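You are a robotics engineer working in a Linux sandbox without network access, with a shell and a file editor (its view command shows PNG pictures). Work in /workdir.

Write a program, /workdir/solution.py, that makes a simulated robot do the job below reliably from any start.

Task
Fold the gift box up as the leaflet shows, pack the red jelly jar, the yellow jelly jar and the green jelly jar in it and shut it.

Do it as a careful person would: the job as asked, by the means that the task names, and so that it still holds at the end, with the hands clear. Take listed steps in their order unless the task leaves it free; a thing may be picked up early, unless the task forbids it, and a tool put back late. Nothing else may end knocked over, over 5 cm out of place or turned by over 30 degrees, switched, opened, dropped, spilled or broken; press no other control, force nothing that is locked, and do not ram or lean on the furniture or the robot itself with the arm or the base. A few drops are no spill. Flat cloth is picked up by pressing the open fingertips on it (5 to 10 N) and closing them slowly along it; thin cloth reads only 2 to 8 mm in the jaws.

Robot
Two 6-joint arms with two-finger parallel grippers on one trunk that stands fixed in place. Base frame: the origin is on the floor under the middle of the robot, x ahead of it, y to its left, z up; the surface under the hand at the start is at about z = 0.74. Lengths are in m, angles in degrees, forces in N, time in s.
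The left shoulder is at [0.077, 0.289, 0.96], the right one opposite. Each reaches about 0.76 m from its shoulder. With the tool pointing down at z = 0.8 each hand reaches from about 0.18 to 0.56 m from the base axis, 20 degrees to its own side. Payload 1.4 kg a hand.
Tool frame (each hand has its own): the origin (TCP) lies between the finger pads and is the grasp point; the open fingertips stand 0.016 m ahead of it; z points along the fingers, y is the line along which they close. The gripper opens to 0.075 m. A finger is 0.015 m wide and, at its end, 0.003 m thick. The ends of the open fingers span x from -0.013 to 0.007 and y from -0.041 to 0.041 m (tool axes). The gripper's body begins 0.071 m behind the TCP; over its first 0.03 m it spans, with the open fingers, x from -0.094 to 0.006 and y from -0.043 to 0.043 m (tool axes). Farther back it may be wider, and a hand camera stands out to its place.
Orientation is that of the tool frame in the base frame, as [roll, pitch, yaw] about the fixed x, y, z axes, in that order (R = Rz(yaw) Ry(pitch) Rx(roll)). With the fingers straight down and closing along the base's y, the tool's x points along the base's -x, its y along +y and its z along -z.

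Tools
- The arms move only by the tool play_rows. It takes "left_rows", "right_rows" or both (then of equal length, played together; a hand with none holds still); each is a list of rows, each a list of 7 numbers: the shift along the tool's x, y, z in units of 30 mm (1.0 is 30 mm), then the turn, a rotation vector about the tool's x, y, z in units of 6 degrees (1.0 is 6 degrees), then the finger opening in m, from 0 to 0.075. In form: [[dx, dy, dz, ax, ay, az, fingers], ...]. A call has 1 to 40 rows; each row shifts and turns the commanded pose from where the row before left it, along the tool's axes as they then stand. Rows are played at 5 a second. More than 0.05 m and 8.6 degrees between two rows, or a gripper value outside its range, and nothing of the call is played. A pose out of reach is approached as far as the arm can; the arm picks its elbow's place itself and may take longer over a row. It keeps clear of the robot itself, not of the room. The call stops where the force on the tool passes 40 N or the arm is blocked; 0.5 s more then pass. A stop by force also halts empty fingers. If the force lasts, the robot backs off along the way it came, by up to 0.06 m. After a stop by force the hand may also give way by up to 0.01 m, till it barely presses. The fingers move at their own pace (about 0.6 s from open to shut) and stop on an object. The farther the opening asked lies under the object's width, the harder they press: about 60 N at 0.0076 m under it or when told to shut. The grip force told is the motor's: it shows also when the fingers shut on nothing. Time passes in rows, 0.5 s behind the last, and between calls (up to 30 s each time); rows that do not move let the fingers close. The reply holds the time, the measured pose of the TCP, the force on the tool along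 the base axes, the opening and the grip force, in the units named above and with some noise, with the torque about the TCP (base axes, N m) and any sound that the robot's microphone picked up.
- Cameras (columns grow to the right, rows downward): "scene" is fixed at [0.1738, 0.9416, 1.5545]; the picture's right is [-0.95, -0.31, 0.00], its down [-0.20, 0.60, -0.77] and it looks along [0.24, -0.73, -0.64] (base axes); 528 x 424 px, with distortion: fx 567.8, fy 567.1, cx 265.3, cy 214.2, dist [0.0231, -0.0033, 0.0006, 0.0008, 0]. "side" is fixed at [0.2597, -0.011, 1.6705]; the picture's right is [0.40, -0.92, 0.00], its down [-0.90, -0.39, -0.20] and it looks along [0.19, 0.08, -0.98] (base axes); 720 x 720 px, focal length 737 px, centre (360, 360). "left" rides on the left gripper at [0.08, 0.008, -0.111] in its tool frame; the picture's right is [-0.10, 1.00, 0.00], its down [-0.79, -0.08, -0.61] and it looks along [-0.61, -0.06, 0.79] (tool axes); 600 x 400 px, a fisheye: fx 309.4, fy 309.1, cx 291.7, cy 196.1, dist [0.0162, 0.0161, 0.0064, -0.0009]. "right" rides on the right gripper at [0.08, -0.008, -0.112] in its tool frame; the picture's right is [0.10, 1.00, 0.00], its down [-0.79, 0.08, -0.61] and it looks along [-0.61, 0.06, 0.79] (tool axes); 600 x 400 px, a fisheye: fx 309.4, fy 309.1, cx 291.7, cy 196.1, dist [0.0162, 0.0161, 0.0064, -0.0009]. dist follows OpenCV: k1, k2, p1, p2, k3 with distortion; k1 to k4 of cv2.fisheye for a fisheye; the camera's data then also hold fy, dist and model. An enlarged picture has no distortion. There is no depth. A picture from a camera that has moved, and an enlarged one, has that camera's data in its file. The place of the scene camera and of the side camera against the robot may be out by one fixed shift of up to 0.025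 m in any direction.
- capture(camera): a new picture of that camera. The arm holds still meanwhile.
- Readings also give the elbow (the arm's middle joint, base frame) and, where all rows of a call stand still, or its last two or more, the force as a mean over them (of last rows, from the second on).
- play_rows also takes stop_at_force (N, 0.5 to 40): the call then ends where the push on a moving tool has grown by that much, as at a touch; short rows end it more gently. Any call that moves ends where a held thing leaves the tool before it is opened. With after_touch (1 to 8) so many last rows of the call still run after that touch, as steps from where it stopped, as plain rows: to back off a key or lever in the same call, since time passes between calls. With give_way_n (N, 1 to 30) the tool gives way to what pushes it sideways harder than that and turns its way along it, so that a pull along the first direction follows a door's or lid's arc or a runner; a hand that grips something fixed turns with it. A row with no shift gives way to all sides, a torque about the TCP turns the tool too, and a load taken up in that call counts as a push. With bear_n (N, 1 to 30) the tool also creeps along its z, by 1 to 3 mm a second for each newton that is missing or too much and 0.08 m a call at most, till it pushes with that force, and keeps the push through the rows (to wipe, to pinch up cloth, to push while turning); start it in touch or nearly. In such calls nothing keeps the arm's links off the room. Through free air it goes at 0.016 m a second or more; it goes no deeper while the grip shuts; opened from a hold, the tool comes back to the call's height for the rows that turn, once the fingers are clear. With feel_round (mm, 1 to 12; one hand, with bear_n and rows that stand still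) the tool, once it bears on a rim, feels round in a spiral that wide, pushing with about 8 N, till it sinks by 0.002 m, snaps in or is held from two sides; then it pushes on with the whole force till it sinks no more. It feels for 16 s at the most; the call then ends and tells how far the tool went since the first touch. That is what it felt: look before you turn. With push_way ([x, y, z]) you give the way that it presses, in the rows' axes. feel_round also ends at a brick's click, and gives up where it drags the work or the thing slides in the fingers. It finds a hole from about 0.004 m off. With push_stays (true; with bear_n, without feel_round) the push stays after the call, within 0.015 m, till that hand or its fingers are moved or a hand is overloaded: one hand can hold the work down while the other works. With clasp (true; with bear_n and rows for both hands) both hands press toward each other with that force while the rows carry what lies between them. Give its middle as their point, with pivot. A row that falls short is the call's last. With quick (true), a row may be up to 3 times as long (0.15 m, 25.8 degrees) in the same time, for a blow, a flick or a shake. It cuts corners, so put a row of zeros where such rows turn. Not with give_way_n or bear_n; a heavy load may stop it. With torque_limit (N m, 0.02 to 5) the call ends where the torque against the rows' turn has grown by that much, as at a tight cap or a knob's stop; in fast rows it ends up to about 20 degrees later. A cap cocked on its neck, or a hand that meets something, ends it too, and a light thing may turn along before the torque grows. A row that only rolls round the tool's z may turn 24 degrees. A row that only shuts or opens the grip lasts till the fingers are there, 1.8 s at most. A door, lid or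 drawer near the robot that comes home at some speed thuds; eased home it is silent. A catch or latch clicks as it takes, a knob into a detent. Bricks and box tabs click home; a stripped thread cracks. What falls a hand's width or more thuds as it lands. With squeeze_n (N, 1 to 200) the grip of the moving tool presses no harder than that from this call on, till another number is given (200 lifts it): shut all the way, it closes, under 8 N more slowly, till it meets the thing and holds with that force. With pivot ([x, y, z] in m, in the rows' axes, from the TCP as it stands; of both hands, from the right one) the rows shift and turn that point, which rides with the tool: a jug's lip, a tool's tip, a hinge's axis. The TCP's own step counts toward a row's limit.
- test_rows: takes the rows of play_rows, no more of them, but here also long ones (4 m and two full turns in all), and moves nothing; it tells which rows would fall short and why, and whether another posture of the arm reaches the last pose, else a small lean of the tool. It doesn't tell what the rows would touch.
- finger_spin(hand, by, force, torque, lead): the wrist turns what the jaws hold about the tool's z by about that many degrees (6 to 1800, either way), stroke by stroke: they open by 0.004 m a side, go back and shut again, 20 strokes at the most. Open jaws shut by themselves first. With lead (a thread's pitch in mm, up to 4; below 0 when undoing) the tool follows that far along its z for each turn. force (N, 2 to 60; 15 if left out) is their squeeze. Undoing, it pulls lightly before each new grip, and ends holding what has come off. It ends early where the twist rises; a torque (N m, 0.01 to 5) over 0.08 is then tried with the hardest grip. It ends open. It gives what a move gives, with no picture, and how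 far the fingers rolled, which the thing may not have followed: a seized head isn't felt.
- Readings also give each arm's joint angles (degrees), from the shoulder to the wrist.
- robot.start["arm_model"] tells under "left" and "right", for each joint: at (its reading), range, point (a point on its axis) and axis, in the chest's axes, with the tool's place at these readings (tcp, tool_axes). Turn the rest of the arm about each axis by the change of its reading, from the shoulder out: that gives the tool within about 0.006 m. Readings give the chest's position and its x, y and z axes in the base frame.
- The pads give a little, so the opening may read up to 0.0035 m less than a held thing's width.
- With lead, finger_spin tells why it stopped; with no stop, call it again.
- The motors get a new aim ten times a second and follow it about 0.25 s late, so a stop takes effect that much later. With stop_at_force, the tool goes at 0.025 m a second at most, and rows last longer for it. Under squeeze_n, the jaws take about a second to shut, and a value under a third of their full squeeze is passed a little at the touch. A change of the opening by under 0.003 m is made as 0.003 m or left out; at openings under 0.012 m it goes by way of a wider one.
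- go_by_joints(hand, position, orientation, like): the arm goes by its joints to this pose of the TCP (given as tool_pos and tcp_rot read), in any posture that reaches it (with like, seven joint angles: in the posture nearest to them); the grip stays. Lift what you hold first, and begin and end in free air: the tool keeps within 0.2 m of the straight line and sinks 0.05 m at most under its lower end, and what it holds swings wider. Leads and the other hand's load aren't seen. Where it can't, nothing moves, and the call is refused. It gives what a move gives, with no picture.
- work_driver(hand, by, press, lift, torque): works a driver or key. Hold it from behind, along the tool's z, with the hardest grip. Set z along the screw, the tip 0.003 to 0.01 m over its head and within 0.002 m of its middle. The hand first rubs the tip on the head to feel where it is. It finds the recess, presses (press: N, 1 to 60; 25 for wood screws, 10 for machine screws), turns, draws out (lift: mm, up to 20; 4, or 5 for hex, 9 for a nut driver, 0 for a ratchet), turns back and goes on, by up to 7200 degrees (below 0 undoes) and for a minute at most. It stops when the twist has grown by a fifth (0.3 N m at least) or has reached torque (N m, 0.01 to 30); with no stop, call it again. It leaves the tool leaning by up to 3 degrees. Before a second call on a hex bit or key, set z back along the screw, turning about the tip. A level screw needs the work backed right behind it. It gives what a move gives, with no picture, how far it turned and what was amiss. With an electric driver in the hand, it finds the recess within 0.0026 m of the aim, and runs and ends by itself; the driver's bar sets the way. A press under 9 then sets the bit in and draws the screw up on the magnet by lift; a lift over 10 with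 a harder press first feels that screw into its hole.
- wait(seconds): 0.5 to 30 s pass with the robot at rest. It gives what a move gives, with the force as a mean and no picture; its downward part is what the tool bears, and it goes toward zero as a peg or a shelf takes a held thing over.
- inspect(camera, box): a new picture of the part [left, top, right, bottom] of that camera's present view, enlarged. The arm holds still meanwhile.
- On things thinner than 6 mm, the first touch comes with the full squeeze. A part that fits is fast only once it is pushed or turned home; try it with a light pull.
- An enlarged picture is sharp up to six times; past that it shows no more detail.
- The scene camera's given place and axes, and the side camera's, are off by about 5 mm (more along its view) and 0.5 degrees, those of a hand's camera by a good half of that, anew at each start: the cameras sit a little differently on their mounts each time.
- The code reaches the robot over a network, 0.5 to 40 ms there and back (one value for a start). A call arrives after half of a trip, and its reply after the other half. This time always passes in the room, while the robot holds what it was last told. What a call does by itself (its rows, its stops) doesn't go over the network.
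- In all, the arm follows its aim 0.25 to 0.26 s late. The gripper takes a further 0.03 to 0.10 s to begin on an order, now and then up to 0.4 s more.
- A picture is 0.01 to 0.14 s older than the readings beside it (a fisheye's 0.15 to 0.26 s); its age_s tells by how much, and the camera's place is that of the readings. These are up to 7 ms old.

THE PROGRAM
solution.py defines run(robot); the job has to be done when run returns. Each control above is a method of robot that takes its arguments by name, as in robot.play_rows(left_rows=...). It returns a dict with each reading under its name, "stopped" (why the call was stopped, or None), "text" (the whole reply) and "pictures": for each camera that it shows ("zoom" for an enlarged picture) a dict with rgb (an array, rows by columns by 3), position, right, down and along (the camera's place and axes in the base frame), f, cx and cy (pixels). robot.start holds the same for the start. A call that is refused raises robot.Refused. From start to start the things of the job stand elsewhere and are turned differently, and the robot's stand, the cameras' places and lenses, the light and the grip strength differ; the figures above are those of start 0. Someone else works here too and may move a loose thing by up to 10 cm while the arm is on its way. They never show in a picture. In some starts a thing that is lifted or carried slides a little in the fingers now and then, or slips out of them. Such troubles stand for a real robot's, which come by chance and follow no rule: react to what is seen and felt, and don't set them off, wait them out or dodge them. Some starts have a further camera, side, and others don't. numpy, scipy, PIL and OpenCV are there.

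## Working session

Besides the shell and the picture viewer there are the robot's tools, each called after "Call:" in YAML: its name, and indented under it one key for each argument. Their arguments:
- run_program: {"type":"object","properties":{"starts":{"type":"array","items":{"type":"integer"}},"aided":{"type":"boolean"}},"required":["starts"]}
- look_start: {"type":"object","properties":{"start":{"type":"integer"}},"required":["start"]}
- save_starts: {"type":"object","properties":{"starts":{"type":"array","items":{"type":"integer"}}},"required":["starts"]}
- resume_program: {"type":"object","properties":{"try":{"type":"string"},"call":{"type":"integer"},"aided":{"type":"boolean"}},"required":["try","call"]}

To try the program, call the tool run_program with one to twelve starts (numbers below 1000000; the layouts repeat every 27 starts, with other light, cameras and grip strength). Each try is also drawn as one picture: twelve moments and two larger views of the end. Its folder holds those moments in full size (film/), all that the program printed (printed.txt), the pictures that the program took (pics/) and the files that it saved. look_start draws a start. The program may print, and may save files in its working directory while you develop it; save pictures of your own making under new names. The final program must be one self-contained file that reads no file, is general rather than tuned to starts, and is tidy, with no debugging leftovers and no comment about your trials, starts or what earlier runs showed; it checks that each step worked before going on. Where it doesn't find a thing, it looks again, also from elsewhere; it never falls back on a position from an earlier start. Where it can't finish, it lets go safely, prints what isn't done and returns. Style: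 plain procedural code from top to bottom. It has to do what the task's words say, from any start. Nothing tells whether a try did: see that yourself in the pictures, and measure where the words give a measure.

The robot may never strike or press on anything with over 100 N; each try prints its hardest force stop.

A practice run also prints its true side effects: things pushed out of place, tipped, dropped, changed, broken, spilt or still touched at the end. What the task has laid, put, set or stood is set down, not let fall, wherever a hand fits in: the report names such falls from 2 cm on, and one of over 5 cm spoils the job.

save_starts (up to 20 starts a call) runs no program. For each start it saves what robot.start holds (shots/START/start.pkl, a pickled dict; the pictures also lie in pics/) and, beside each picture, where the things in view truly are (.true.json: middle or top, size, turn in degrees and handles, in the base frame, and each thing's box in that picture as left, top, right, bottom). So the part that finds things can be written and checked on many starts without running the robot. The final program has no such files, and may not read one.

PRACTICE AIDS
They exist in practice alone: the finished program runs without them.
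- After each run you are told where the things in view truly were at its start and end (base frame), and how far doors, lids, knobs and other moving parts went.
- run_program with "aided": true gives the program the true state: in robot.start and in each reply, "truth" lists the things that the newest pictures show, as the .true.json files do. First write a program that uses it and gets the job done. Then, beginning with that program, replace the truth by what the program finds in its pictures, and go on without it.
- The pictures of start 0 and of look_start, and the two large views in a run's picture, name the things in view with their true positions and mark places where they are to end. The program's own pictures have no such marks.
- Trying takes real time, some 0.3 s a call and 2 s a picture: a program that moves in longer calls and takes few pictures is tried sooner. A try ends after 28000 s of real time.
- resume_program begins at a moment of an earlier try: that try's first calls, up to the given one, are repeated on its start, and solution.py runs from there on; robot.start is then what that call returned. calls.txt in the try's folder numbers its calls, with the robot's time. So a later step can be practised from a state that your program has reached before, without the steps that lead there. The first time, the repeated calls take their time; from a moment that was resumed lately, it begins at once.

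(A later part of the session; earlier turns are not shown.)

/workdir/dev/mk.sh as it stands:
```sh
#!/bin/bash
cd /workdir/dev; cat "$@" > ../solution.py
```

```bash
cd /workdir; ls; ls src dev; cat mk.sh; cat src/a_head.py src/b_arm.py
```

```text
__pycache__
dev
last.sh
m1.py
m2.py
mk.sh
pics
runs
shots
solution.py
src
start0
state
v.sh
dev:
all.py
cam.py
e1.py
e2.py
e3.py
e4.py
e5.py
e6.py
e7.py
e8.py
e9.py
edge0.py
geo.py
kin.py
lib0.py
lib1.py
lib2.py
mk.sh
off.py
pl.py
plan.py
sheet.py
t1.py
t2.py
t3.py
t4.py
t5.py
t6.py
t7.py
t8.py

src:
a_head.py
b_arm.py
c_blank.py
d_cam.py
e_cal0.py
g_slide.py
h_fold.py
x_dev.py
#!/bin/bash
# mk.sh test.py : builds solution.py from src/ and a dev test
cd /workdir; cat src/[a-w]_*.py src/x_dev.py "$@" > solution.py; python3 -m py_compile solution.py
"""Fold the gift box, pack the three jelly jars and shut it."""
from types import SimpleNamespace

import cv2
import numpy as np
from scipy.optimize import least_squares
from scipy.spatial.transform import Rotation

HANDS = ("left", "right")
SIDE = {"left": 1, "right": -1}
OTHER = {"left": "right", "right": "left"}
TABLE = 0.74
UP = np.array([0, 0, 1.0])
DOWN = np.diag([-1, 1, -1.0])
TIP = np.array([0, 0, 0.015])
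WIDE = 0.075

S = SimpleNamespace()


class Trouble(Exception):
    """A step cannot be done."""


def turn(axis, degrees):
    """Rotation matrix about an axis."""
    x, y, z = np.asarray(axis, float) / np.linalg.norm(axis)
    K = np.array([[0, -z, y], [z, 0, -x], [-y, x, 0]])
    a = np.radians(degrees)
    return np.eye(3) + np.sin(a) * K + (1 - np.cos(a)) * K @ K


def rotvec(R):
    return Rotation.from_matrix(R).as_rotvec()


def rotmat(v):
    return Rotation.from_rotvec(v).as_matrix()


def lean(toward, tilt, spin=0):
    """Tool axes: pointing down with its back at the bearing spin, the tip then swung toward a bearing."""
    a = np.radians(toward)
    return turn([np.sin(a), -np.cos(a), 0], tilt) @ turn(UP, spin) @ DOWN


def wrap(degrees):
    return (degrees + 180) % 360 - 180


# ---------------------------------------------------------------- the arms
LIVE = [0, 1, 3, 4, 5, 6]
MOTOR_GIVE = 1 / np.array([360, 380, 330, 16, 15, 14.0])
GEAR_GIVE = 1 / np.array([1400, 1400, 1400, 130, 130, 130.0])
FRICTION_LAG = np.radians([0.17, 0.19, 0.34, 0.55, 0.4, 0.5])


def make_arm(start, hand):
    m = start["arm_model"][hand]
    C, origin = np.array(start["chest axes"]).T, np.array(start["chest position"])
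    axis = np.array(m["axis"])[LIVE] @ C.T
    axis /= np.linalg.norm(axis, axis=1)[:, None]
    U, _, V = np.linalg.svd(C @ np.array(m["tool_axes"]).T)
    K = np.array([np.cross(np.eye(3), a) for a in axis])
    return SimpleNamespace(
        at=np.radians(m["at"])[LIVE], range=np.radians(m["range"])[LIVE] + [0.03, -0.03], axis=axis, K=K, KK=K @ K,
        point=np.array(m["point"])[LIVE] @ C.T + origin, tcp=C @ m["tcp"] + origin, R=U @ V,
        offset=np.zeros(6), shift=np.zeros(3), mount=np.zeros(6), sag=np.zeros(6), slide=np.zeros(6))


def forward(arm, q):
    """Tool place, tool axes, joint points and joint axes at the joint angles q."""
    d = (q - arm.at)[:, None, None]
    steps = np.eye(3) + np.sin(d) * arm.K + (1 - np.cos(d)) * arm.KK
    R, t = np.eye(3), np.zeros(3)
    points, axes = np.empty((6, 3)), np.empty((6, 3))
    for i, Q in enumerate(steps):
        points[i], axes[i] = R @ arm.point[i] + t, R @ arm.axis[i]
        R = R @ Q
        t = points[i] - R @ arm.point[i]
    return R @ arm.tcp + t, R @ arm.R, points, axes


def jacobian(p, points, axes):
    return np.vstack([np.cross(axes, p - points).T, axes.T])


def inverse(arm, p, R, q, offset=0):
    """Joint angles for a tool pose, from the guess q, and how far they miss it."""
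    for _ in range(40):
        p1, R1, points, axes = forward(arm, q + offset)
        error = np.r_[p - p1, 0.2 * rotvec(R @ R1.T)]
        if np.linalg.norm(error) < 2e-5:
            break
        J = jacobian(p1, points, axes)
        J[3:] *= 0.2
        step = np.linalg.solve(J.T @ J + 1e-5 * np.eye(6), J.T @ error)
        q = np.clip(q + step * min(1, 0.4 / np.abs(step).max()), *arm.range.T)
    return q, np.linalg.norm(error)


def read_pose(hand):
    r = S.reading
    return np.array(r[hand + "_tool_pos"]), Rotation.from_euler("xyz", r[hand + "_tcp_rot"], degrees=True).as_matrix()


def read_joints(hand):
    return inverse(S.arm[hand], *read_pose(hand), np.radians(S.reading[hand + "_joint angles"])[LIVE])[0]


def where(hand, point=TIP):
    """Calibrated place of a point of the tool, and the tool's axes."""
    arm, q = S.arm[hand], read_joints(hand)
    yielded = (q - arm.goal[:6]) / MOTOR_GIVE * GEAR_GIVE
    p, R = forward(arm, q + yielded + arm.offset)[:2]
    return p + arm.shift + R @ point, R


def force(hand):
    return np.array(S.reading[hand + "_ft_force"])


def opening(hand):
    return S.reading[hand + "_opening"]


def aim(hand, place, R, gap=0.0, push=(0, 0, 0), point=TIP):
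    """Waypoint (six joints and the gap) at which a point of the tool lies at place and pushes with push."""
    arm = S.arm[hand]
    p = place - R @ point - arm.shift
    q, miss = inverse(arm, p, R, arm.goal[:6], arm.offset)
    if miss > 0.001:
        q, miss = inverse(arm, p, R, arm.at, arm.offset)
    if miss > 0.001:
        raise Trouble("the %s hand cannot reach %s" % (hand, np.round(place, 3)))
    _, _, points, axes = forward(arm, q + arm.offset)
    torque = np.cross(axes, place - arm.shift - points) @ push
    return np.r_[np.clip(q + torque * (MOTOR_GIVE + GEAR_GIVE), *arm.range.T), gap]


def via(hand, place, R, gap=0.0, point=TIP):
    """Waypoint in free air: where the pose is out of reach, the tool leans away from the shoulder."""
    outward = np.cross(place - S.arm[hand].point[0], UP)
    for tilt in range(0, 45, 5):
        try:
            return aim(hand, place, turn(outward, tilt) @ R, gap, point=point)
        except Trouble:
            pass
    raise Trouble("the %s hand cannot reach %s" % (hand, np.round(place, 3)))


def goal_pose(hand, point=TIP):
    """Where the last waypoint puts a point of the tool if nothing pushes on it."""
    arm = S.arm[hand]
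    p, R = forward(arm, arm.goal[:6] + arm.offset)[:2]
    return p + arm.shift + R @ point, R


def take_reading_as_goal(hand):
    arm = S.arm[hand]
    arm.sent = read_pose(hand)
    arm.goal = np.r_[read_joints(hand), arm.goal[6]]


def play(paths, step=0.03, hold=0, **options):
    """Move one or both hands through lists of waypoints, step metres a row at most. False after a stop."""
    count = max(len(p) for p in paths.values())
    paths = {h: [S.arm[h].goal, *p, *[p[-1]] * (count - len(p))] for h, p in paths.items()}
    fine = {h: [] for h in paths}
    for i in range(count):
        rows = 1
        for h, p in paths.items():
            poses = [forward(S.arm[h], q)[:2] for q in np.linspace(p[i][:6], p[i + 1][:6], 4)]
            for (p0, R0), (p1, R1) in zip(poses, poses[1:]):
                swing = np.degrees(np.linalg.norm(rotvec(R0.T @ R1)))
                rows = max(rows, 3 * np.linalg.norm(p1 - p0) / step, 3 * swing / min(7.2, 700 * step))
        for h, p in paths.items():
            fine[h] += list(np.linspace(p[i], p[i + 1], int(np.ceil(rows)) + 1)[1:])
    fine = {h: p + [p[-1]] * hold for h, p in fine.items()}
    for first in range(0, max(len(p) for p in fine.values()), 40):
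        rows = {h + "_rows": [next_row(S.arm[h], w) for w in p[first:first + 40]] for h, p in fine.items()}
        S.reading = S.robot.play_rows(**rows, **options)
        if S.reading["stopped"] or "out of reach" in S.reading["text"] or "would meet" in S.reading["text"]:
            for h in paths:
                take_reading_as_goal(h)
            return False
    return True


def next_row(arm, waypoint):
    """The row that leads to a waypoint, allowing for the sag and the friction of the joints."""
    arm.slide = np.clip(arm.slide + (waypoint - arm.goal)[:6] / np.radians(0.5), -1, 1)
    p, R = forward(arm, waypoint[:6] - arm.sag + arm.slide * FRICTION_LAG)[:2]
    p0, R0 = arm.sent
    arm.goal, arm.sent = waypoint, (p, R)
    row = np.r_[R0.T @ (p - p0) / 0.03, np.degrees(rotvec(R0.T @ R)) / 6, np.clip(waypoint[6], 0, WIDE)]
    return row.tolist()


def learn_sag(hand, share=0.7):
    """With the hand at rest in free air: note how far its joints stand off their goal."""
    arm = S.arm[hand]
    arm.sag = np.clip(arm.sag + share * (read_joints(hand) - arm.goal[:6]), -0.03, 0.03)


def blend(A, B, share):
    return A @ rotmat(rotvec(A.T @ B) * np.clip(share, 0, 1))


def line(hand, place, R=None, gap=None, push=(0, 0, 0), point=TIP, start=None):
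    """Waypoints along a straight line from the present goal, or from the pose start."""
    p0, R0 = start or goal_pose(hand, point)
    R = R0 if R is None else R
    gap = S.arm[hand].goal[6] if gap is None else gap
    swing = rotvec(R0.T @ R)
    count = int(max(np.linalg.norm(place - p0) / 0.04, np.linalg.norm(swing) / 0.24)) + 1
    return [aim(hand, p0 + (place - p0) * t, R0 @ rotmat(swing * t), gap, push, point)
            for t in np.arange(1, count + 1) / count]


def move(hand, place, R=None, gap=None, push=(0, 0, 0), point=TIP, **options):
    return play({hand: line(hand, place, R, gap, push, point)}, **options)


def grip(hand, gap, hold=3, **options):
    return play({hand: [np.r_[S.arm[hand].goal[:6], gap]]}, hold=hold, **options)


def finger(R, gap, facing):
    """Tool point at the tip of the finger whose pad faces the given way."""
    return TIP - [0, np.sign(R[:, 1] @ facing) * gap / 2, 0]


def corner(R, way):
    """Tool point of the closed fingertips that leads when they go the given way."""
    return TIP + np.clip(4 * (way @ R), -1, 1) * [0.006, 0.0027, 0]


def hover(targets, gap=0.0, height=0.06):
    """Bring hands to just over their targets (place, axes, tool point), by way of a point higher up."""
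    play({h: [via(h, p + height * UP, R, gap, point)] for h, (p, R, point) in targets.items()}, step=0.04)
    play({h: line(h, p + 0.005 * UP, R, point=point) for h, (p, R, point) in targets.items()}, step=0.025)
    for h in targets:
        learn_sag(h)


def land(hand, place, R, point=TIP):
    """Lower a point of the tool until it is felt to touch; gives where it does."""
    gap, free = S.arm[hand].goal[6], force(hand)[2]
    for depth in (0.002, 0.0045, 0.007, 0.01):
        play({hand: [aim(hand, place - depth * UP, R, gap, point=point)]}, step=0.005)
        touched = where(hand, point)[0]
        short = touched[2] - place[2] + depth
        if short > (0.0012 if force(hand)[2] - free > 2.5 else 0.0035):
            return touched
    raise Trouble("the %s hand finds nothing to press on" % hand)


def park_pose(hand):
    return np.array([0.27, 0.40 * SIDE[hand], 0.99]), DOWN


def reset_command(hand):
    """Go to the parking place by the joints, so that the commanded pose is known exactly."""
    arm = S.arm[hand]
    p, R = park_pose(hand)
    q = inverse(arm, p, R, arm.at)[0]
    S.reading = S.robot.go_by_joints(hand=hand, position=p.tolist(), orientation=[180, 0, 180],
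                                     like=np.insert(np.degrees(q), 2, 0).tolist())
    arm.goal, arm.sent = np.r_[q, arm.goal[6]], (p, R)


def park(*hands):
    return play({h: [via(h, *park_pose(h), point=np.zeros(3))] for h in hands}, step=0.04)


def wake(robot):
    S.robot, S.reading = robot, robot.start
    S.arm = {h: make_arm(robot.start, h) for h in HANDS}
    for h in HANDS:
        S.arm[h].goal = np.r_[np.zeros(6), opening(h)]
        take_reading_as_goal(h)
    park(*HANDS)
    for h in HANDS:
        reset_command(h)
```

```bash
cd /workdir; cat src/c_blank.py src/d_cam.py src/h_fold.py src/x_dev.py dev/lib2.py
```

```text
# ---------------------------------------------------------------- the blank
# In mm, from the middle of the base: x along the long walls, y toward the lid, z up from the table.
CARD = 1.6
EAR = [(88.5, 53), (131.4, 53), (135.4, 56.6), (135.4, 91), (110.5, 105.5), (88.5, 107)]
WING = [(82.6, 110.8), (91, 111.8), (99.3, 115.2), (107.6, 120.8), (115.7, 128.4), (124, 139.7),
        (132.4, 152), (132.4, 185.3), (82.6, 203)]
TUCK = [(79.3, 208.7), (79.3, 239), (77.3, 248.5), (73, 254), (66.7, 258.3), (58, 260.2)]


def make_panels():
    """For each panel: its parent, a point and the axis of its crease, and its outline."""
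    panels = {
        "base": (None, None, None, [(-90.8, -51), (90.8, -51), (90.8, 51), (-90.8, 51)]),
        "front": ("base", (0, -51), (-1, 0), [(-88.8, -108.3), (88.8, -108.3), (88.8, -51), (-88.8, -51)]),
        "back": ("base", (0, 51), (1, 0), [(-88.8, 51), (88.8, 51), (88.8, 109.1), (-88.8, 109.1)]),
        "lid": ("back", (0, 109.1), (1, 0), [(-83, 109.1), (83, 109.1), (83, 208.7), (-83, 208.7)]),
        "tuck": ("lid", (0, 208.7), (1, 0), TUCK + [(-x, y) for x, y in TUCK[::-1]]),
    }
    for s, end in ((1, "+"), (-1, "-")):
        for name, parent, crease, outline in (
                ("front ear", "front", 88.5, [(x, -y) for x, y in EAR]),
                ("back ear", "back", 88.5, EAR),
                ("wing", "lid", 82.6, WING),
                ("outer", "base", 90.8, [(90.8, -51.8), (148.8, -51.8), (148.8, 51.8), (90.8, 51.8)]),
                ("top", "outer" + end, 148.8, [(148.8, -48.6), (153.7, -48.4), (153.7, 48.4), (148.8, 48.6)]),
                ("inner", "top" + end, 153.7, [(153.7, -48.4), (210.3, -45.5), (210.3, 45.5), (153.7, 48.4)])):
            panels[name + end] = (parent, (s * crease, 0), (0, -s), [(s * x, y) for x, y in outline])
    return panels


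PANELS = make_panels()


def panel_frames(angles):
    """For each panel (R, t): where a point (x, y, height over the card's middle) of the flat blank goes."""
    frames = {"base": (np.eye(3), np.array([0, 0, CARD / 2]))}
    for name, (parent, point, axis, _) in PANELS.items():
        if parent:
            R, t = frames[parent]
            p = np.array([*point, 0.0])
            turned = R @ turn([*axis, 0], angles.get(name, 0))
            frames[name] = turned, t + (R - turned) @ p
    return frames


def box_axes():
    return turn(UP, S.yaw)


def on_box(x, y, z=0.0):
    """A point of the box (mm) in the robot's frame (m)."""
    return np.array([*S.centre, TABLE]) + box_axes() @ [x, y, z] / 1000


def in_box(place):
    return box_axes().T @ (place - [*S.centre, TABLE]) * 1000


def on_panel(name, point, angles=None):
    """A point of a panel in the robot's frame, and the panel's axes, with some crease angles replaced."""
    R, t = panel_frames({**S.angle, **(angles or {})})[name]
    return on_box(*(R @ point + t)), box_axes() @ R


# ---------------------------------------------------------------- cameras
def project(cam, P):
    """Pixels of the points P (..., 3), and their depth."""
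    d = np.asarray(P) - cam["position"]
    x, y, z = d @ cam["right"], d @ cam["down"], d @ cam["along"]
    if cam.get("model") == "fisheye":
        r = np.hypot(x, y) + 1e-12
        t = np.arctan2(r, z)
        k = cam["dist"]
        s = t * (1 + t**2 * (k[0] + t**2 * (k[1] + t**2 * (k[2] + t**2 * k[3])))) / r
        x, y = x * s, y * s
    else:
        x, y = x / np.maximum(z, 1e-3), y / np.maximum(z, 1e-3)
        if cam.get("model") == "radial":
            k = cam["dist"]
            r2 = np.minimum(x * x + y * y, 1.5)
            s = 1 + r2 * (k[0] + r2 * (k[1] + r2 * k[4]))
            x, y = (x * s + 2 * k[2] * x * y + k[3] * (r2 + 2 * x * x),
                    y * s + 2 * k[3] * x * y + k[2] * (r2 + 2 * y * y))
    return np.stack([cam["cx"] + cam["f"] * x, cam["cy"] + cam.get("fy", cam["f"]) * y], -1), z


def camera_axes(cam):
    return np.stack([cam["right"], cam["down"], cam["along"]], 1)


def placed(cam, position, axes):
    return {**cam, "position": position, "right": axes[:, 0], "down": axes[:, 1], "along": axes[:, 2]}


def nudged(cam, x):
    """The camera shifted by x[:3] and turned by x[3:]."""
    return placed(cam, cam["position"] + x[:3], rotmat(x[3:6]) @ camera_axes(cam))


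def wrist_camera(arm, q, seat, offset, shift, mount):
    """Place and axes of a wrist camera for the joint readings q and a calibration."""
    p, R = forward(arm, q + offset)[:2]
    return p + shift + R @ (seat[0] + mount[:3]), R @ rotmat(mount[3:]) @ seat[1]


def wrist_picture(hand):
    """A picture of a wrist camera, placed by the calibration."""
    arm = S.arm[hand]
    cam = S.robot.capture(camera=hand)["pictures"][hand]
    p, R = read_pose(hand)
    seat = R.T @ (cam["position"] - p), R.T @ camera_axes(cam)
    q = read_joints(hand)
    return {**placed(cam, *wrist_camera(arm, q, seat, arm.offset, arm.shift, arm.mount)), "q": q, "seat": seat}


# ---------------------------------------------------------------- folding
def crimp(hand, crease, outward, width, roll):
    """Start a flap that lies flat: one fingertip presses behind its crease, the other takes its edge and rolls it up."""
    gap = min(WIDE, width + 0.018)
    axis = np.cross(outward, UP)
    flat = lean(0, 0, wrap(2 * np.degrees(np.arctan2(axis[1], axis[0]))) / 2)
    inner = finger(flat, gap + 0.002, outward)
    R = turn(axis, -np.degrees(CARD / 1000 / gap)) @ flat
    place = crease - 0.008 * outward
    hover({hand: (place, R, inner)}, gap)
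    place = land(hand, place, R, inner)
    load = inner * [1, 0.5, 1]
    play({hand: [aim(hand, place + R @ (load - inner), R, gap, -23 * UP, load)]}, step=0.004)
    grip(hand, width - 0.004, hold=6, squeeze_n=12)
    inner = finger(flat, opening(hand) + 0.002, outward)
    place = where(hand, inner)[0]
    play({hand: [aim(hand, place, turn(axis, a) @ flat, width - 0.004, -23 * UP, inner)
                 for a in np.linspace(0, roll, 7)]})
    R = turn(axis, roll) @ flat
    grip(hand, WIDE, hold=2)
    play({hand: [aim(hand, place, R, WIDE, point=inner), aim(hand, place + 0.07 * UP, R, WIDE, point=inner)]}, step=0.02)


def hold_down(hand, x, y, R, newtons):
    """Press the base on the table with the closed fingertips."""
    point, place = corner(R, -UP), on_box(x, y, CARD)
    hover({hand: (place, R, point)})
    place = land(hand, place, R, point)
    play({hand: [aim(hand, place, R, 0, -newtons * UP, point)]}, step=0.008)
    return place, R, point


def let_go(hand, held):
    """Take the holding fingertips off the base and draw them back along their own line."""
    place, R, point = held
    clear = place + 0.004 * UP
    play({hand: [aim(hand, place, R, point=point), aim(hand, clear, R, point=point)]}, step=0.012)
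    move(hand, clear - 0.13 * R[:, 2], point=point)


def pushing(hand, R, panel, x, y, angles, newtons, along=0.0):
    """Waypoint at which the closed fingertips push on the outer face of a panel, and along it toward its crease."""
    place, Q = on_panel(panel, [x, y, -CARD / 2], angles)
    toward_crease = Q @ np.cross([*PANELS[panel][2], 0], UP)
    return aim(hand, place, R, 0, newtons * Q[:, 2] + along * toward_crease, corner(R, Q[:, 2]))

# ================================================================ dev harness
import pickle, os, glob, time
np.set_printoptions(precision=3,suppress=True,linewidth=170)
class Wrapped:
    def __init__(s,r,n): s.r=r; s.n=n; s.start=r.start; s.Refused=r.Refused; s.log=[]
    def __getattr__(s,k):
        f=getattr(s.r,k)
        def g(**kw):
            s.n+=1; out=f(**kw); s.last=out
            if k not in('capture','inspect','test_rows'):
                extra=[l for l in out['text'].split('\n') if not any(l.startswith(k) for k in ('left_','right_','clock','chest','left joints','right joints','stops so far'))]
                if extra: print('   !',s.n,extra)
                if hasattr(S,'arm'): s.log.append((s.n,{h:(S.arm[h].goal.copy(),S.arm[h].sag.copy(),S.arm[h].slide.copy()) for h in HANDS},{a:b for a,b in out.items() if a not in('pictures','truth')}))
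            return out
        return g
NAMES={'front wall':'front','back wall':'back','lid':'lid','tuck flap':'tuck'}
for a,b in (('right','+'),('left','-')):
    NAMES.update({a+' front ear':'front ear'+b,a+' back ear':'back ear'+b,a+' lid wing':'wing'+b,a+' outer wall':'outer'+b,a+' wall top':'top'+b,a+' inner wall':'inner'+b})
def things(r):
    t=r['truth']
    if isinstance(t,dict): t=t['things']
    return {x['name'].replace('gift box ',''):x for x in t}
def truth_update(r):
    t=things(r)
    for k,v in t.items():
        if 'now' in v: S.angle[NAMES[k]]=v['now']
    if 'gift box' in t:
        b=t['gift box']; c=np.array(b['centre'][:2]); Fm=panel_frames(S.angle)
        L={}
        for k in t:
            if NAMES.get(k) in ('front','back','lid','tuck','outer+','outer-','top+','top-','inner+','inner-'):
                n=NAMES[k]; R,tt=Fm[n]; L[k]=(R@[*PANELS[n][1],0]+tt)[:2]/1000
        f=lambda x: np.concatenate([x[:2]+turn(UP,x[2])[:2,:2]@L[k]-t[k]['pivot'][:2] for k in L]+[x[:2]-c,[(x[2]-b['yaw'])*0.001]])
        x=least_squares(f,[*c,b['yaw']]).x; S.centre=x[:2]; S.yaw=x[2]; S.tilt=b.get('tilt')
    return t
def zoom(cam,P,half,name=None):
    c=S.fixed[cam]; (u,v),z=project(c,P); h=half*c['f']/z; H,W=c['size']
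    r=S.robot.inspect(camera=cam,box=[int(np.clip(a,0,m)) for a,m in ((u-h,W),(v-h,H),(u+h,W),(v+h,H))])
    if name: save(name,r['pictures']['zoom']['rgb'])
    return r
def save(name,rgb):
    S.shot=getattr(S,'shot',0)+1; cv2.imwrite('v%02d_%s.jpg'%(S.shot,name),rgb[...,::-1])
def show(tag):
    print('>>',tag,' '.join('%s=%.0f'%(k.replace(' ear','E'),v) for k,v in S.angle.items() if abs(v)>1.5),'| c',np.round(S.centre*1000,1),'yaw %.1f'%S.yaw,'tilt %s'%S.tilt if S.tilt else '')
def T(tag,pic=None,at=(0,0,30),half=0.2,cam='side'):
    """truth look"""
    if cam in HANDS:
        r=S.robot.capture(camera=cam)
        if pic: save(tag,r['pictures'][cam]['rgb'])
    else: r=zoom(cam,on_box(*at),half,tag if pic else None)
    truth_update(r); show(tag)
def st(h,tag='',point=TIP):
    p,R=where(h,point); g,Rg=goal_pose(h,point)
    print('  ',tag,h[0],'box',np.round(in_box(p),1),'err',np.round((p-g)*1000,1),np.round(np.degrees(rotvec(R@Rg.T)),1),'F',force(h),'M',S.reading[h+'_wrist_torque'],'open',opening(h))
def stage(name):
    d={k:v for k,v in vars(S).items() if k not in('robot','shot')}
    d['n']=S.robot.n; d['reading']={k:v for k,v in S.reading.items() if k!='pictures'}
    key='%s_%s'%(os.path.basename(os.getcwd()),name)
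    pickle.dump(d,open('/workdir/state/%s.pkl'%key,'wb'))
    open('/workdir/state/index.txt','a').write('%s %s %s\n'%(key,fingerprint(S.reading),S.robot.n))
    print('== STAGE',name,'try',os.path.basename(os.getcwd()),'call',S.robot.n,'clock',S.reading['clock'])
def fingerprint(r): return '%.0f_'%r['clock']+'_'.join('%.0f'%(v*1000) for h in HANDS for v in r[h+'_tool_pos'])
def mark(name):
    S.reading=S.robot.wait(seconds=0.5); stage(name)
def begin(robot):
    """returns the name of the stage that was resumed, or None"""
    if robot.start.get('clock',0)>0.5:
        me=np.array([float(v) for v in fingerprint(robot.start).split('_')])
        rows=[l.split() for l in open('/workdir/state/index.txt')][::-1]
        key,fp,n=min(rows,key=lambda r:np.abs(np.array([float(v) for v in r[1].split('_')])-me).sum())
        vars(S).update(pickle.load(open('/workdir/state/%s.pkl'%key,'rb'))); S.robot=Wrapped(robot,S.n); S.reading=robot.start
        print('resumed',key,fp,fingerprint(robot.start)); return key.split('_',2)[2]
    S.angle={}; truth_update(robot.start)
    S.fixed={k:{**{a:b for a,b in c.items() if a!='rgb'},'size':c['rgb'].shape[:2]} for k,c in robot.start['pictures'].items() if k not in HANDS}
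    wake(Wrapped(robot,0))
def end():
    pickle.dump((S.arm,S.robot.log),open('log.pkl','wb'))
def arc(hand,R,wall,x,pairs,F=0,along=0):
    s=1 if wall=='back' else -1
    return [pushing(hand,R,wall,x,s*(51+r),{wall:a},F*50/r,along) for a,r in pairs]
def get_under(hand,R,x,y):
    pt=corner(R,-UP); s=np.sign(y); P=on_box(x,y+s*10,0)
    hover({hand:(P,R,pt)}); P1=land(hand,P,R,pt)
    play({hand:[aim(hand,P1+0.002*UP,R,point=pt),aim(hand,P1+0.002*UP-0.022*s*box_axes()[:,1],R,point=pt)]},step=0.008)
def overbend(hand,R,wall,x,top=158):
    A=lambda *a,**k:{hand:arc(hand,R,wall,x,*a,**k)}
    play(A([(132,48),(140,46)],2.5,3),step=0.008)
    play(A([(top,45)],11,7),step=0.008); st(hand,'top'); T('top')
    play(A([(140,39),(130,36),(120,33)],2,3),step=0.01)
    play(A([(105,30),(90,28),(70,28)],0.5,1),step=0.012)
    p,_=goal_pose(hand); move(hand,p-0.1*R[:,2]); T('out')
def stance(hand,a,t,s):
    if hand=='right': a,s=180-a,180-s
    return box_axes()@lean(a,t,s)
def hold_front(hand):
    R=stance(hand,0,38,0); P=on_panel('front',[-SIDE[hand]*58,-89,0])[0]
    hover({hand:(P+0.03*UP,R,TIP)},0.04,0.05); move(hand,P,step=0.015); grip(hand,0,hold=5,squeeze_n=50); st(hand,'gripped'); T('gripped')
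    p,R=goal_pose(hand); S.hold=(hand,in_box(p),box_axes().T@R)
def carry(centre,yaw):
    hand,p,R=S.hold; c0,y0=S.centre,S.yaw; swing=wrap(yaw-y0); way=[]
    for t in np.linspace(0,1,2+int(abs(swing)/12)):
        S.centre,S.yaw=c0+(centre-c0)*t,y0+swing*t
        way.append(aim(hand,on_box(*p)+0.003*UP,box_axes()@R))
    way.append(aim(hand,on_box(*p),box_axes()@R,push=-2*UP))
    play({hand:way},step=0.02)
```

```bash
cd /workdir; cat dev/t4.py; echo ------; cat dev/t5.py; echo ------; cat dev/t6.py; echo ------; cat dev/t7.py; echo ------; cat dev/t8.py; echo -----; cat src/g_slide.py
```

```text
def run(robot):
    at=begin(robot)
    if at=='cal':
        S.angle={}
        for i in range(6):
            slide_once(np.array([0.43,0.08]),0); T('slid')
            if abs(S.yaw)<4 and np.linalg.norm(on_box(*HUB)[:2]-[0.43,0.08])<0.01: break
        park('right'); mark('O1'); at='O1'
    if at=='O1':
        y=box_axes()[:,1]
        crimp('left',on_box(-20,208.7,CARD),y,0.0515,32); T('tuck',1,(0,200,10),0.12,'scene')
        crimp('left',on_box(-40,-51,CARD),-y,0.0573,32); T('front',1,(0,-60,10),0.12,'side')
        park('left'); T('both',1,cam='scene',at=(0,50,0),half=0.25)
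        mark('crimped')
    end()
------
def arc(hand,R,wall,x,pairs,F=0,along=0):
    s=1 if wall=='back' else -1
    return [pushing(hand,R,wall,x,s*(51+r),{wall:a},F*50/r,along) for a,r in pairs]
def get_under(hand,R,x,y):
    pt=corner(R,-UP); s=np.sign(y); P=on_box(x,y+s*10,0)
    hover({hand:(P,R,pt)}); P1=land(hand,P,R,pt)
    play({hand:[aim(hand,P1+0.002*UP,R,point=pt),aim(hand,P1+0.002*UP-0.022*s*box_axes()[:,1],R,point=pt)]},step=0.008)
def finish(hand,R,wall,x,held,top=158):
    A=lambda *a,**k:{hand:arc(hand,R,wall,x,*a,**k)}
    play(A([(a,53) for a in range(85,125,10)],2.5),step=0.012)
    play(A([(125,50)],2.5,2.5),step=0.01); st(hand,'125'); T('125')
    o=OTHER[hand]; let_go(o,held)
    if wall=='back': move(o,goal_pose(o)[0]+[0,-0.1,0])
    T('alone')
    play(A([(132,48),(140,46)],2.5,3),step=0.008)
    for F in (6,10,14):
        play(A([(top,45)],F,3),step=0.008); st(hand,'top'); T('top',F==14,(0,0,50),0.2,'side')
    play(A([(140,39),(130,36),(120,33)],2,3),step=0.01); st(hand,'120'); T('120')
    play(A([(105,30),(90,28),(70,28)],0.5,1),step=0.012); T('released')
    p,_=goal_pose(hand); move(hand,p-0.1*R[:,2]); T('out')
def run(robot):
    at=begin(robot)
    if at=='crimped':
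        held=hold_down('right',44,-35,lean(77,43,-6),16); T('held')
        R=lean(-90,52,0); x=5
        get_under('left',R,x,260)
        play({'left':arc('left',R,'back',x,[(a,194) for a in (6,*range(15,130,10))],2.5)},step=0.025)
        play({'left':arc('left',R,'back',x,[(115,194),(105,194),(95,192),(90,170),(87,130),(85,90),(83,55)],1)},step=0.03); st('left','low'); T('low')
        finish('left',R,'back',x,held)
        park('left')
        mark('back'); at='back'
    if at=='back':
        R=lean(88,52,5); x=-45
        Rh=lean(50,11,-3); play({'left':[aim('left',np.array([0.28,0.2,0.98]),DOWN),aim('left',np.array([0.28,S.centre[1]-0.01,0.98]),DOWN),aim('left',on_box(-30,0,130),Rh)]}); T('over',1,(0,0,50),0.25,'scene')
        held=hold_down('left',10,12,Rh,16); T('held',1,(0,0,50),0.2,'side')
        get_under('right',R,x,-107); T('under')
        play({'right':arc('right',R,'front',x,[(a,48) for a in range(25,80,10)],2.5)},step=0.012); T('75',1,(0,0,50),0.2,'side')
        finish('right',R,'front',x,held,152)
        mark('front')
    end()
------
def arc(hand,R,wall,x,pairs,F=0,along=0):
    s=1 if wall=='back' else -1
    return [pushing(hand,R,wall,x,s*(51+r),{wall:a},F*50/r,along) for a,r in pairs]
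def get_under(hand,R,x,y):
    pt=corner(R,-UP); s=np.sign(y); P=on_box(x,y+s*10,0)
    hover({hand:(P,R,pt)}); P1=land(hand,P,R,pt)
    play({hand:[aim(hand,P1+0.002*UP,R,point=pt),aim(hand,P1+0.002*UP-0.022*s*box_axes()[:,1],R,point=pt)]},step=0.008)
def overbend(hand,R,wall,x,top=158):
    A=lambda *a,**k:{hand:arc(hand,R,wall,x,*a,**k)}
    play(A([(132,48),(140,46)],2.5,3),step=0.008)
    play(A([(top,45)],11,7),step=0.008); st(hand,'top'); T('top')
    play(A([(140,39),(130,36),(120,33)],2,3),step=0.01)
    play(A([(105,30),(90,28),(70,28)],0.5,1),step=0.012)
    p,_=goal_pose(hand); move(hand,p-0.1*R[:,2]); T('out')
def stance(hand,a,t,s):
    if hand=='right': a,s=180-a,180-s
    return box_axes()@lean(a,t,s)
def hold_front(hand):
    R=stance(hand,0,38,0); P=on_panel('front',[-SIDE[hand]*58,-89,0])[0]
    hover({hand:(P+0.03*UP,R,TIP)},0.04,0.05); move(hand,P,step=0.015); grip(hand,0,hold=5,squeeze_n=50); st(hand,'gripped'); T('gripped')
    p,R=goal_pose(hand); S.hold=(hand,in_box(p),box_axes().T@R)
def carry(centre,yaw):
    hand,p,R=S.hold; c0,y0=S.centre,S.yaw; swing=wrap(yaw-y0); way=[]
    for t in np.linspace(0,1,2+int(abs(swing)/12)):
        S.centre,S.yaw=c0+(centre-c0)*t,y0+swing*t
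        way.append(aim(hand,on_box(*p)+0.003*UP,box_axes()@R))
    way.append(aim(hand,on_box(*p),box_axes()@R,push=-2*UP))
    play({hand:way},step=0.02)
def run(robot):
    at=begin(robot)
    for h in HANDS: S.arm[h].range=np.radians(S.robot.r.start['arm_model'][h]['range'])[LIVE]+[0.03,-0.03] if 'arm_model' in robot.start else S.arm[h].range+[0.03,-0.03]*np.array(at=='back')
    if at=='back':
        R=lean(88,52,5); x=-45
        Rh=lean(50,11,-3); door=lambda:[via('left',np.array([0.28,0.2,0.97]),DOWN),via('left',np.array([0.28,S.centre[1]-0.01,0.96]),lean(0,10)),via('left',on_box(-70,-5,110),lean(20,15,-3))]
        play({'left':door()}); T('over')
        held=hold_down('left',0,12,Rh,16); T('held')
        get_under('right',R,x,-107)
        play({'right':arc('right',R,'front',x,[(a,50) for a in range(25,125,10)],2.5)+arc('right',R,'front',x,[(125,50)],2.5,2.5)},step=0.012); T('125')
        P,Rh,pt=held; play({'left':[aim('left',P,Rh,point=pt),aim('left',P+0.02*UP,Rh,point=pt)]},step=0.012); play({'left':door()[:0:-1]}); T('alone')
        overbend('right',R,'front',x); park('right')
        mark('front'); at='front'
    if at=='front':
        hold_front('left'); T('hold',1,(0,0,50),0.2,'scene')
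        carry(np.array([0.42,0.03]),-90); T('O2',1,(0,0,50),0.2,'side'); st('left')
        mark('O2')
    end()
------
def fold_ear(hand,wall,top=163):
    e=-SIDE[hand]; ear=wall+' ear'+('+' if e>0 else '-'); s=1 if wall=='back' else -1
    if wall=='back': Rs=lambda b:blend(stance(hand,25,50,-30),stance(hand,20,40,-45),(b-20)/140); r,z=35,15
    else: Rs=lambda b:stance(hand,0,38,0); r,z=32,32
    W=lambda b,F=0,rr=r:pushing(hand,Rs(b),ear,e*(88.5+rr),s*(51+z),{ear:b,wall:S.angle[wall] if b<90 else S.angle[wall]-(5 if s>0 else 0)},F)
    P,Q=on_panel(ear,[e*(88.5+r),s*(51+z),0],{ear:-35}); out=box_axes()@[e,0,0]
    play({hand:[via(hand,P+0.08*out+0.07*UP,Rs(0)),aim(hand,P+0.05*out+0.01*UP,Rs(0))]}); learn_sag(hand)
    play({hand:[W(-35)]},step=0.02); T('at',1,(e*90,0,30),0.13,'side')
    play({hand:[W(b,1.2) for b in range(-15,100,15)]},step=0.012); T('90',1,(e*90,0,30),0.13,'side')
    play({hand:[W(b,1.2) for b in [*range(105,top-5,15),top]]},step=0.01); st(hand,'top'); T('top',1,(e*90,0,30),0.13,'side')
    play({hand:[W(b) for b in range(top-15,50,-20)]},step=0.015)
    p,R=goal_pose(hand); move(hand,p-0.12*R[:,2]); T('done')
def release():
    hand=S.hold[0]; p,R=goal_pose(hand); grip(hand,0.035,hold=3); move(hand,p+0.05*UP); move(hand,p+0.05*UP-0.08*R[:,2])
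def run(robot):
    at=begin(robot)
    if at=='O2':
        fold_ear('right','back'); fold_ear('right','front')
        hand=S.hold; release(); T('released')
        hold_front('right'); 
        fold_ear('left','back'); fold_ear('left','front')
        mark('ears')
    end()
------
def B(tag):
    r=zoom('side',on_box(0,0,50),0.2); t=things(r); print(tag,'t=%.0f'%S.reading['clock'],[ (k,t[k]['now']) for k in ('back wall','lid','front wall') if k in t]); truth_update(r)
def W(s): S.reading=S.robot.wait(seconds=s); B('wait')
def run(robot):
    at=begin(robot)
    B('0')
    h='right'; R=stance(h,10,40,0)
    def at_(a,side): 
        P,Q=on_panel('back',[108,51+118,-side*7],{'back':a}); return via(h,P,R)
    def out(a):
        P,Q=on_panel('back',[175,51+112,0],{'back':a}); return via(h,P,R)
    play({h:[out(55),at_(60,1)]}); B('behind')
    for top in (90,100,115):
        play({h:[at_(a,1) for a in np.linspace(70,top,5)]},step=0.01); B('pushed')
        play({h:[at_(a,1) for a in np.linspace(top,60,8)]},step=0.005); B('released')
    play({h:[out(55),out(110),at_(105,-1)]}); B('front')
    for low in (70,60,50,40):
        play({h:[at_(a,-1) for a in np.linspace(90,low,8)]},step=0.01); B('pushed back')
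        play({h:[at_(a,-1) for a in np.linspace(low,90,8)]},step=0.005); B('released')
    end()
-----

# ---------------------------------------------------------------- sliding the flat blank over the table
HUB = (0, 45)
TURNING_PLACE = np.array([0.42, 0.04])


def drag(tracks):
    """Press closed fingertips on the card, each right under its wrist, and lead them along their tracks."""
    axes = {h: lean(-25 * SIDE[h], 12, -25 * SIDE[h]) for h in tracks}
    points = {h: corner(axes[h], -UP) for h in tracks}
    hover({h: (t[0], axes[h], points[h]) for h, t in tracks.items()})
    press, ways, ends, pulls = -10 * UP, {}, {}, {}
    for h, t in tracks.items():
        t = t + land(h, t[0], axes[h], points[h]) - t[0]
        heading = np.gradient(t, axis=0)
        heading /= np.linalg.norm(heading, axis=1)[:, None] + 0.0003
        ways[h] = [aim(h, p, axes[h], 0, press + 5.5 * d, points[h]) for p, d in zip(t, heading)]
        ends[h], pulls[h] = t[-1], press + 5.5 * heading[-1]
    play(ways, step=0.012)
    extra = {h: np.zeros(3) for h in tracks}
    for _ in range(3):
        lag = {h: (ends[h] - where(h, points[h])[0]) * [1, 1, 0] for h in tracks}
        print('   lag', {h: np.round(v * 1000, 1) for h, v in lag.items()}, {h: force(h) for h in tracks})
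        if max(np.linalg.norm(v) for v in lag.values()) < 0.002:
            break
        extra = {h: np.clip(extra[h] + lag[h], -0.02, 0.02) for h in tracks}
        play({h: [aim(h, ends[h] + extra[h], axes[h], 0, pulls[h], points[h])] for h in tracks}, step=0.008)
    ends = {h: where(h, points[h])[0] for h in tracks}
    play({h: [aim(h, p, axes[h], 0, press, points[h]), aim(h, p + 0.006 * UP, axes[h], point=points[h])]
          for h, p in ends.items()}, step=0.012)
    play({h: line(h, p + 0.06 * UP) for h, p in ends.items()})


def slide_once(hub, yaw):
    """One stroke that takes the blank toward a pose: one hand from afar, both hands near by."""
    here = on_box(*HUB, CARD)
    shift = np.r_[hub - here[:2], 0]
    if np.linalg.norm(shift) > 0.05:
        start = on_box(0, 0, CARD)
        drag({"left" if start[1] + shift[1] / 2 > 0 else "right": np.linspace(start, start + shift, 8)})
        return
    swing = np.clip(wrap(yaw - S.yaw) * 1.15, -64, 64)
    steps = np.linspace(0, 1, 4 + int(abs(swing) / 8))
    drag({h: np.array([here + shift * t + turn(UP, swing * (t - 0.5)) @ [0, 0.095 * SIDE[h], 0] for t in steps])
          for h in HANDS})
```

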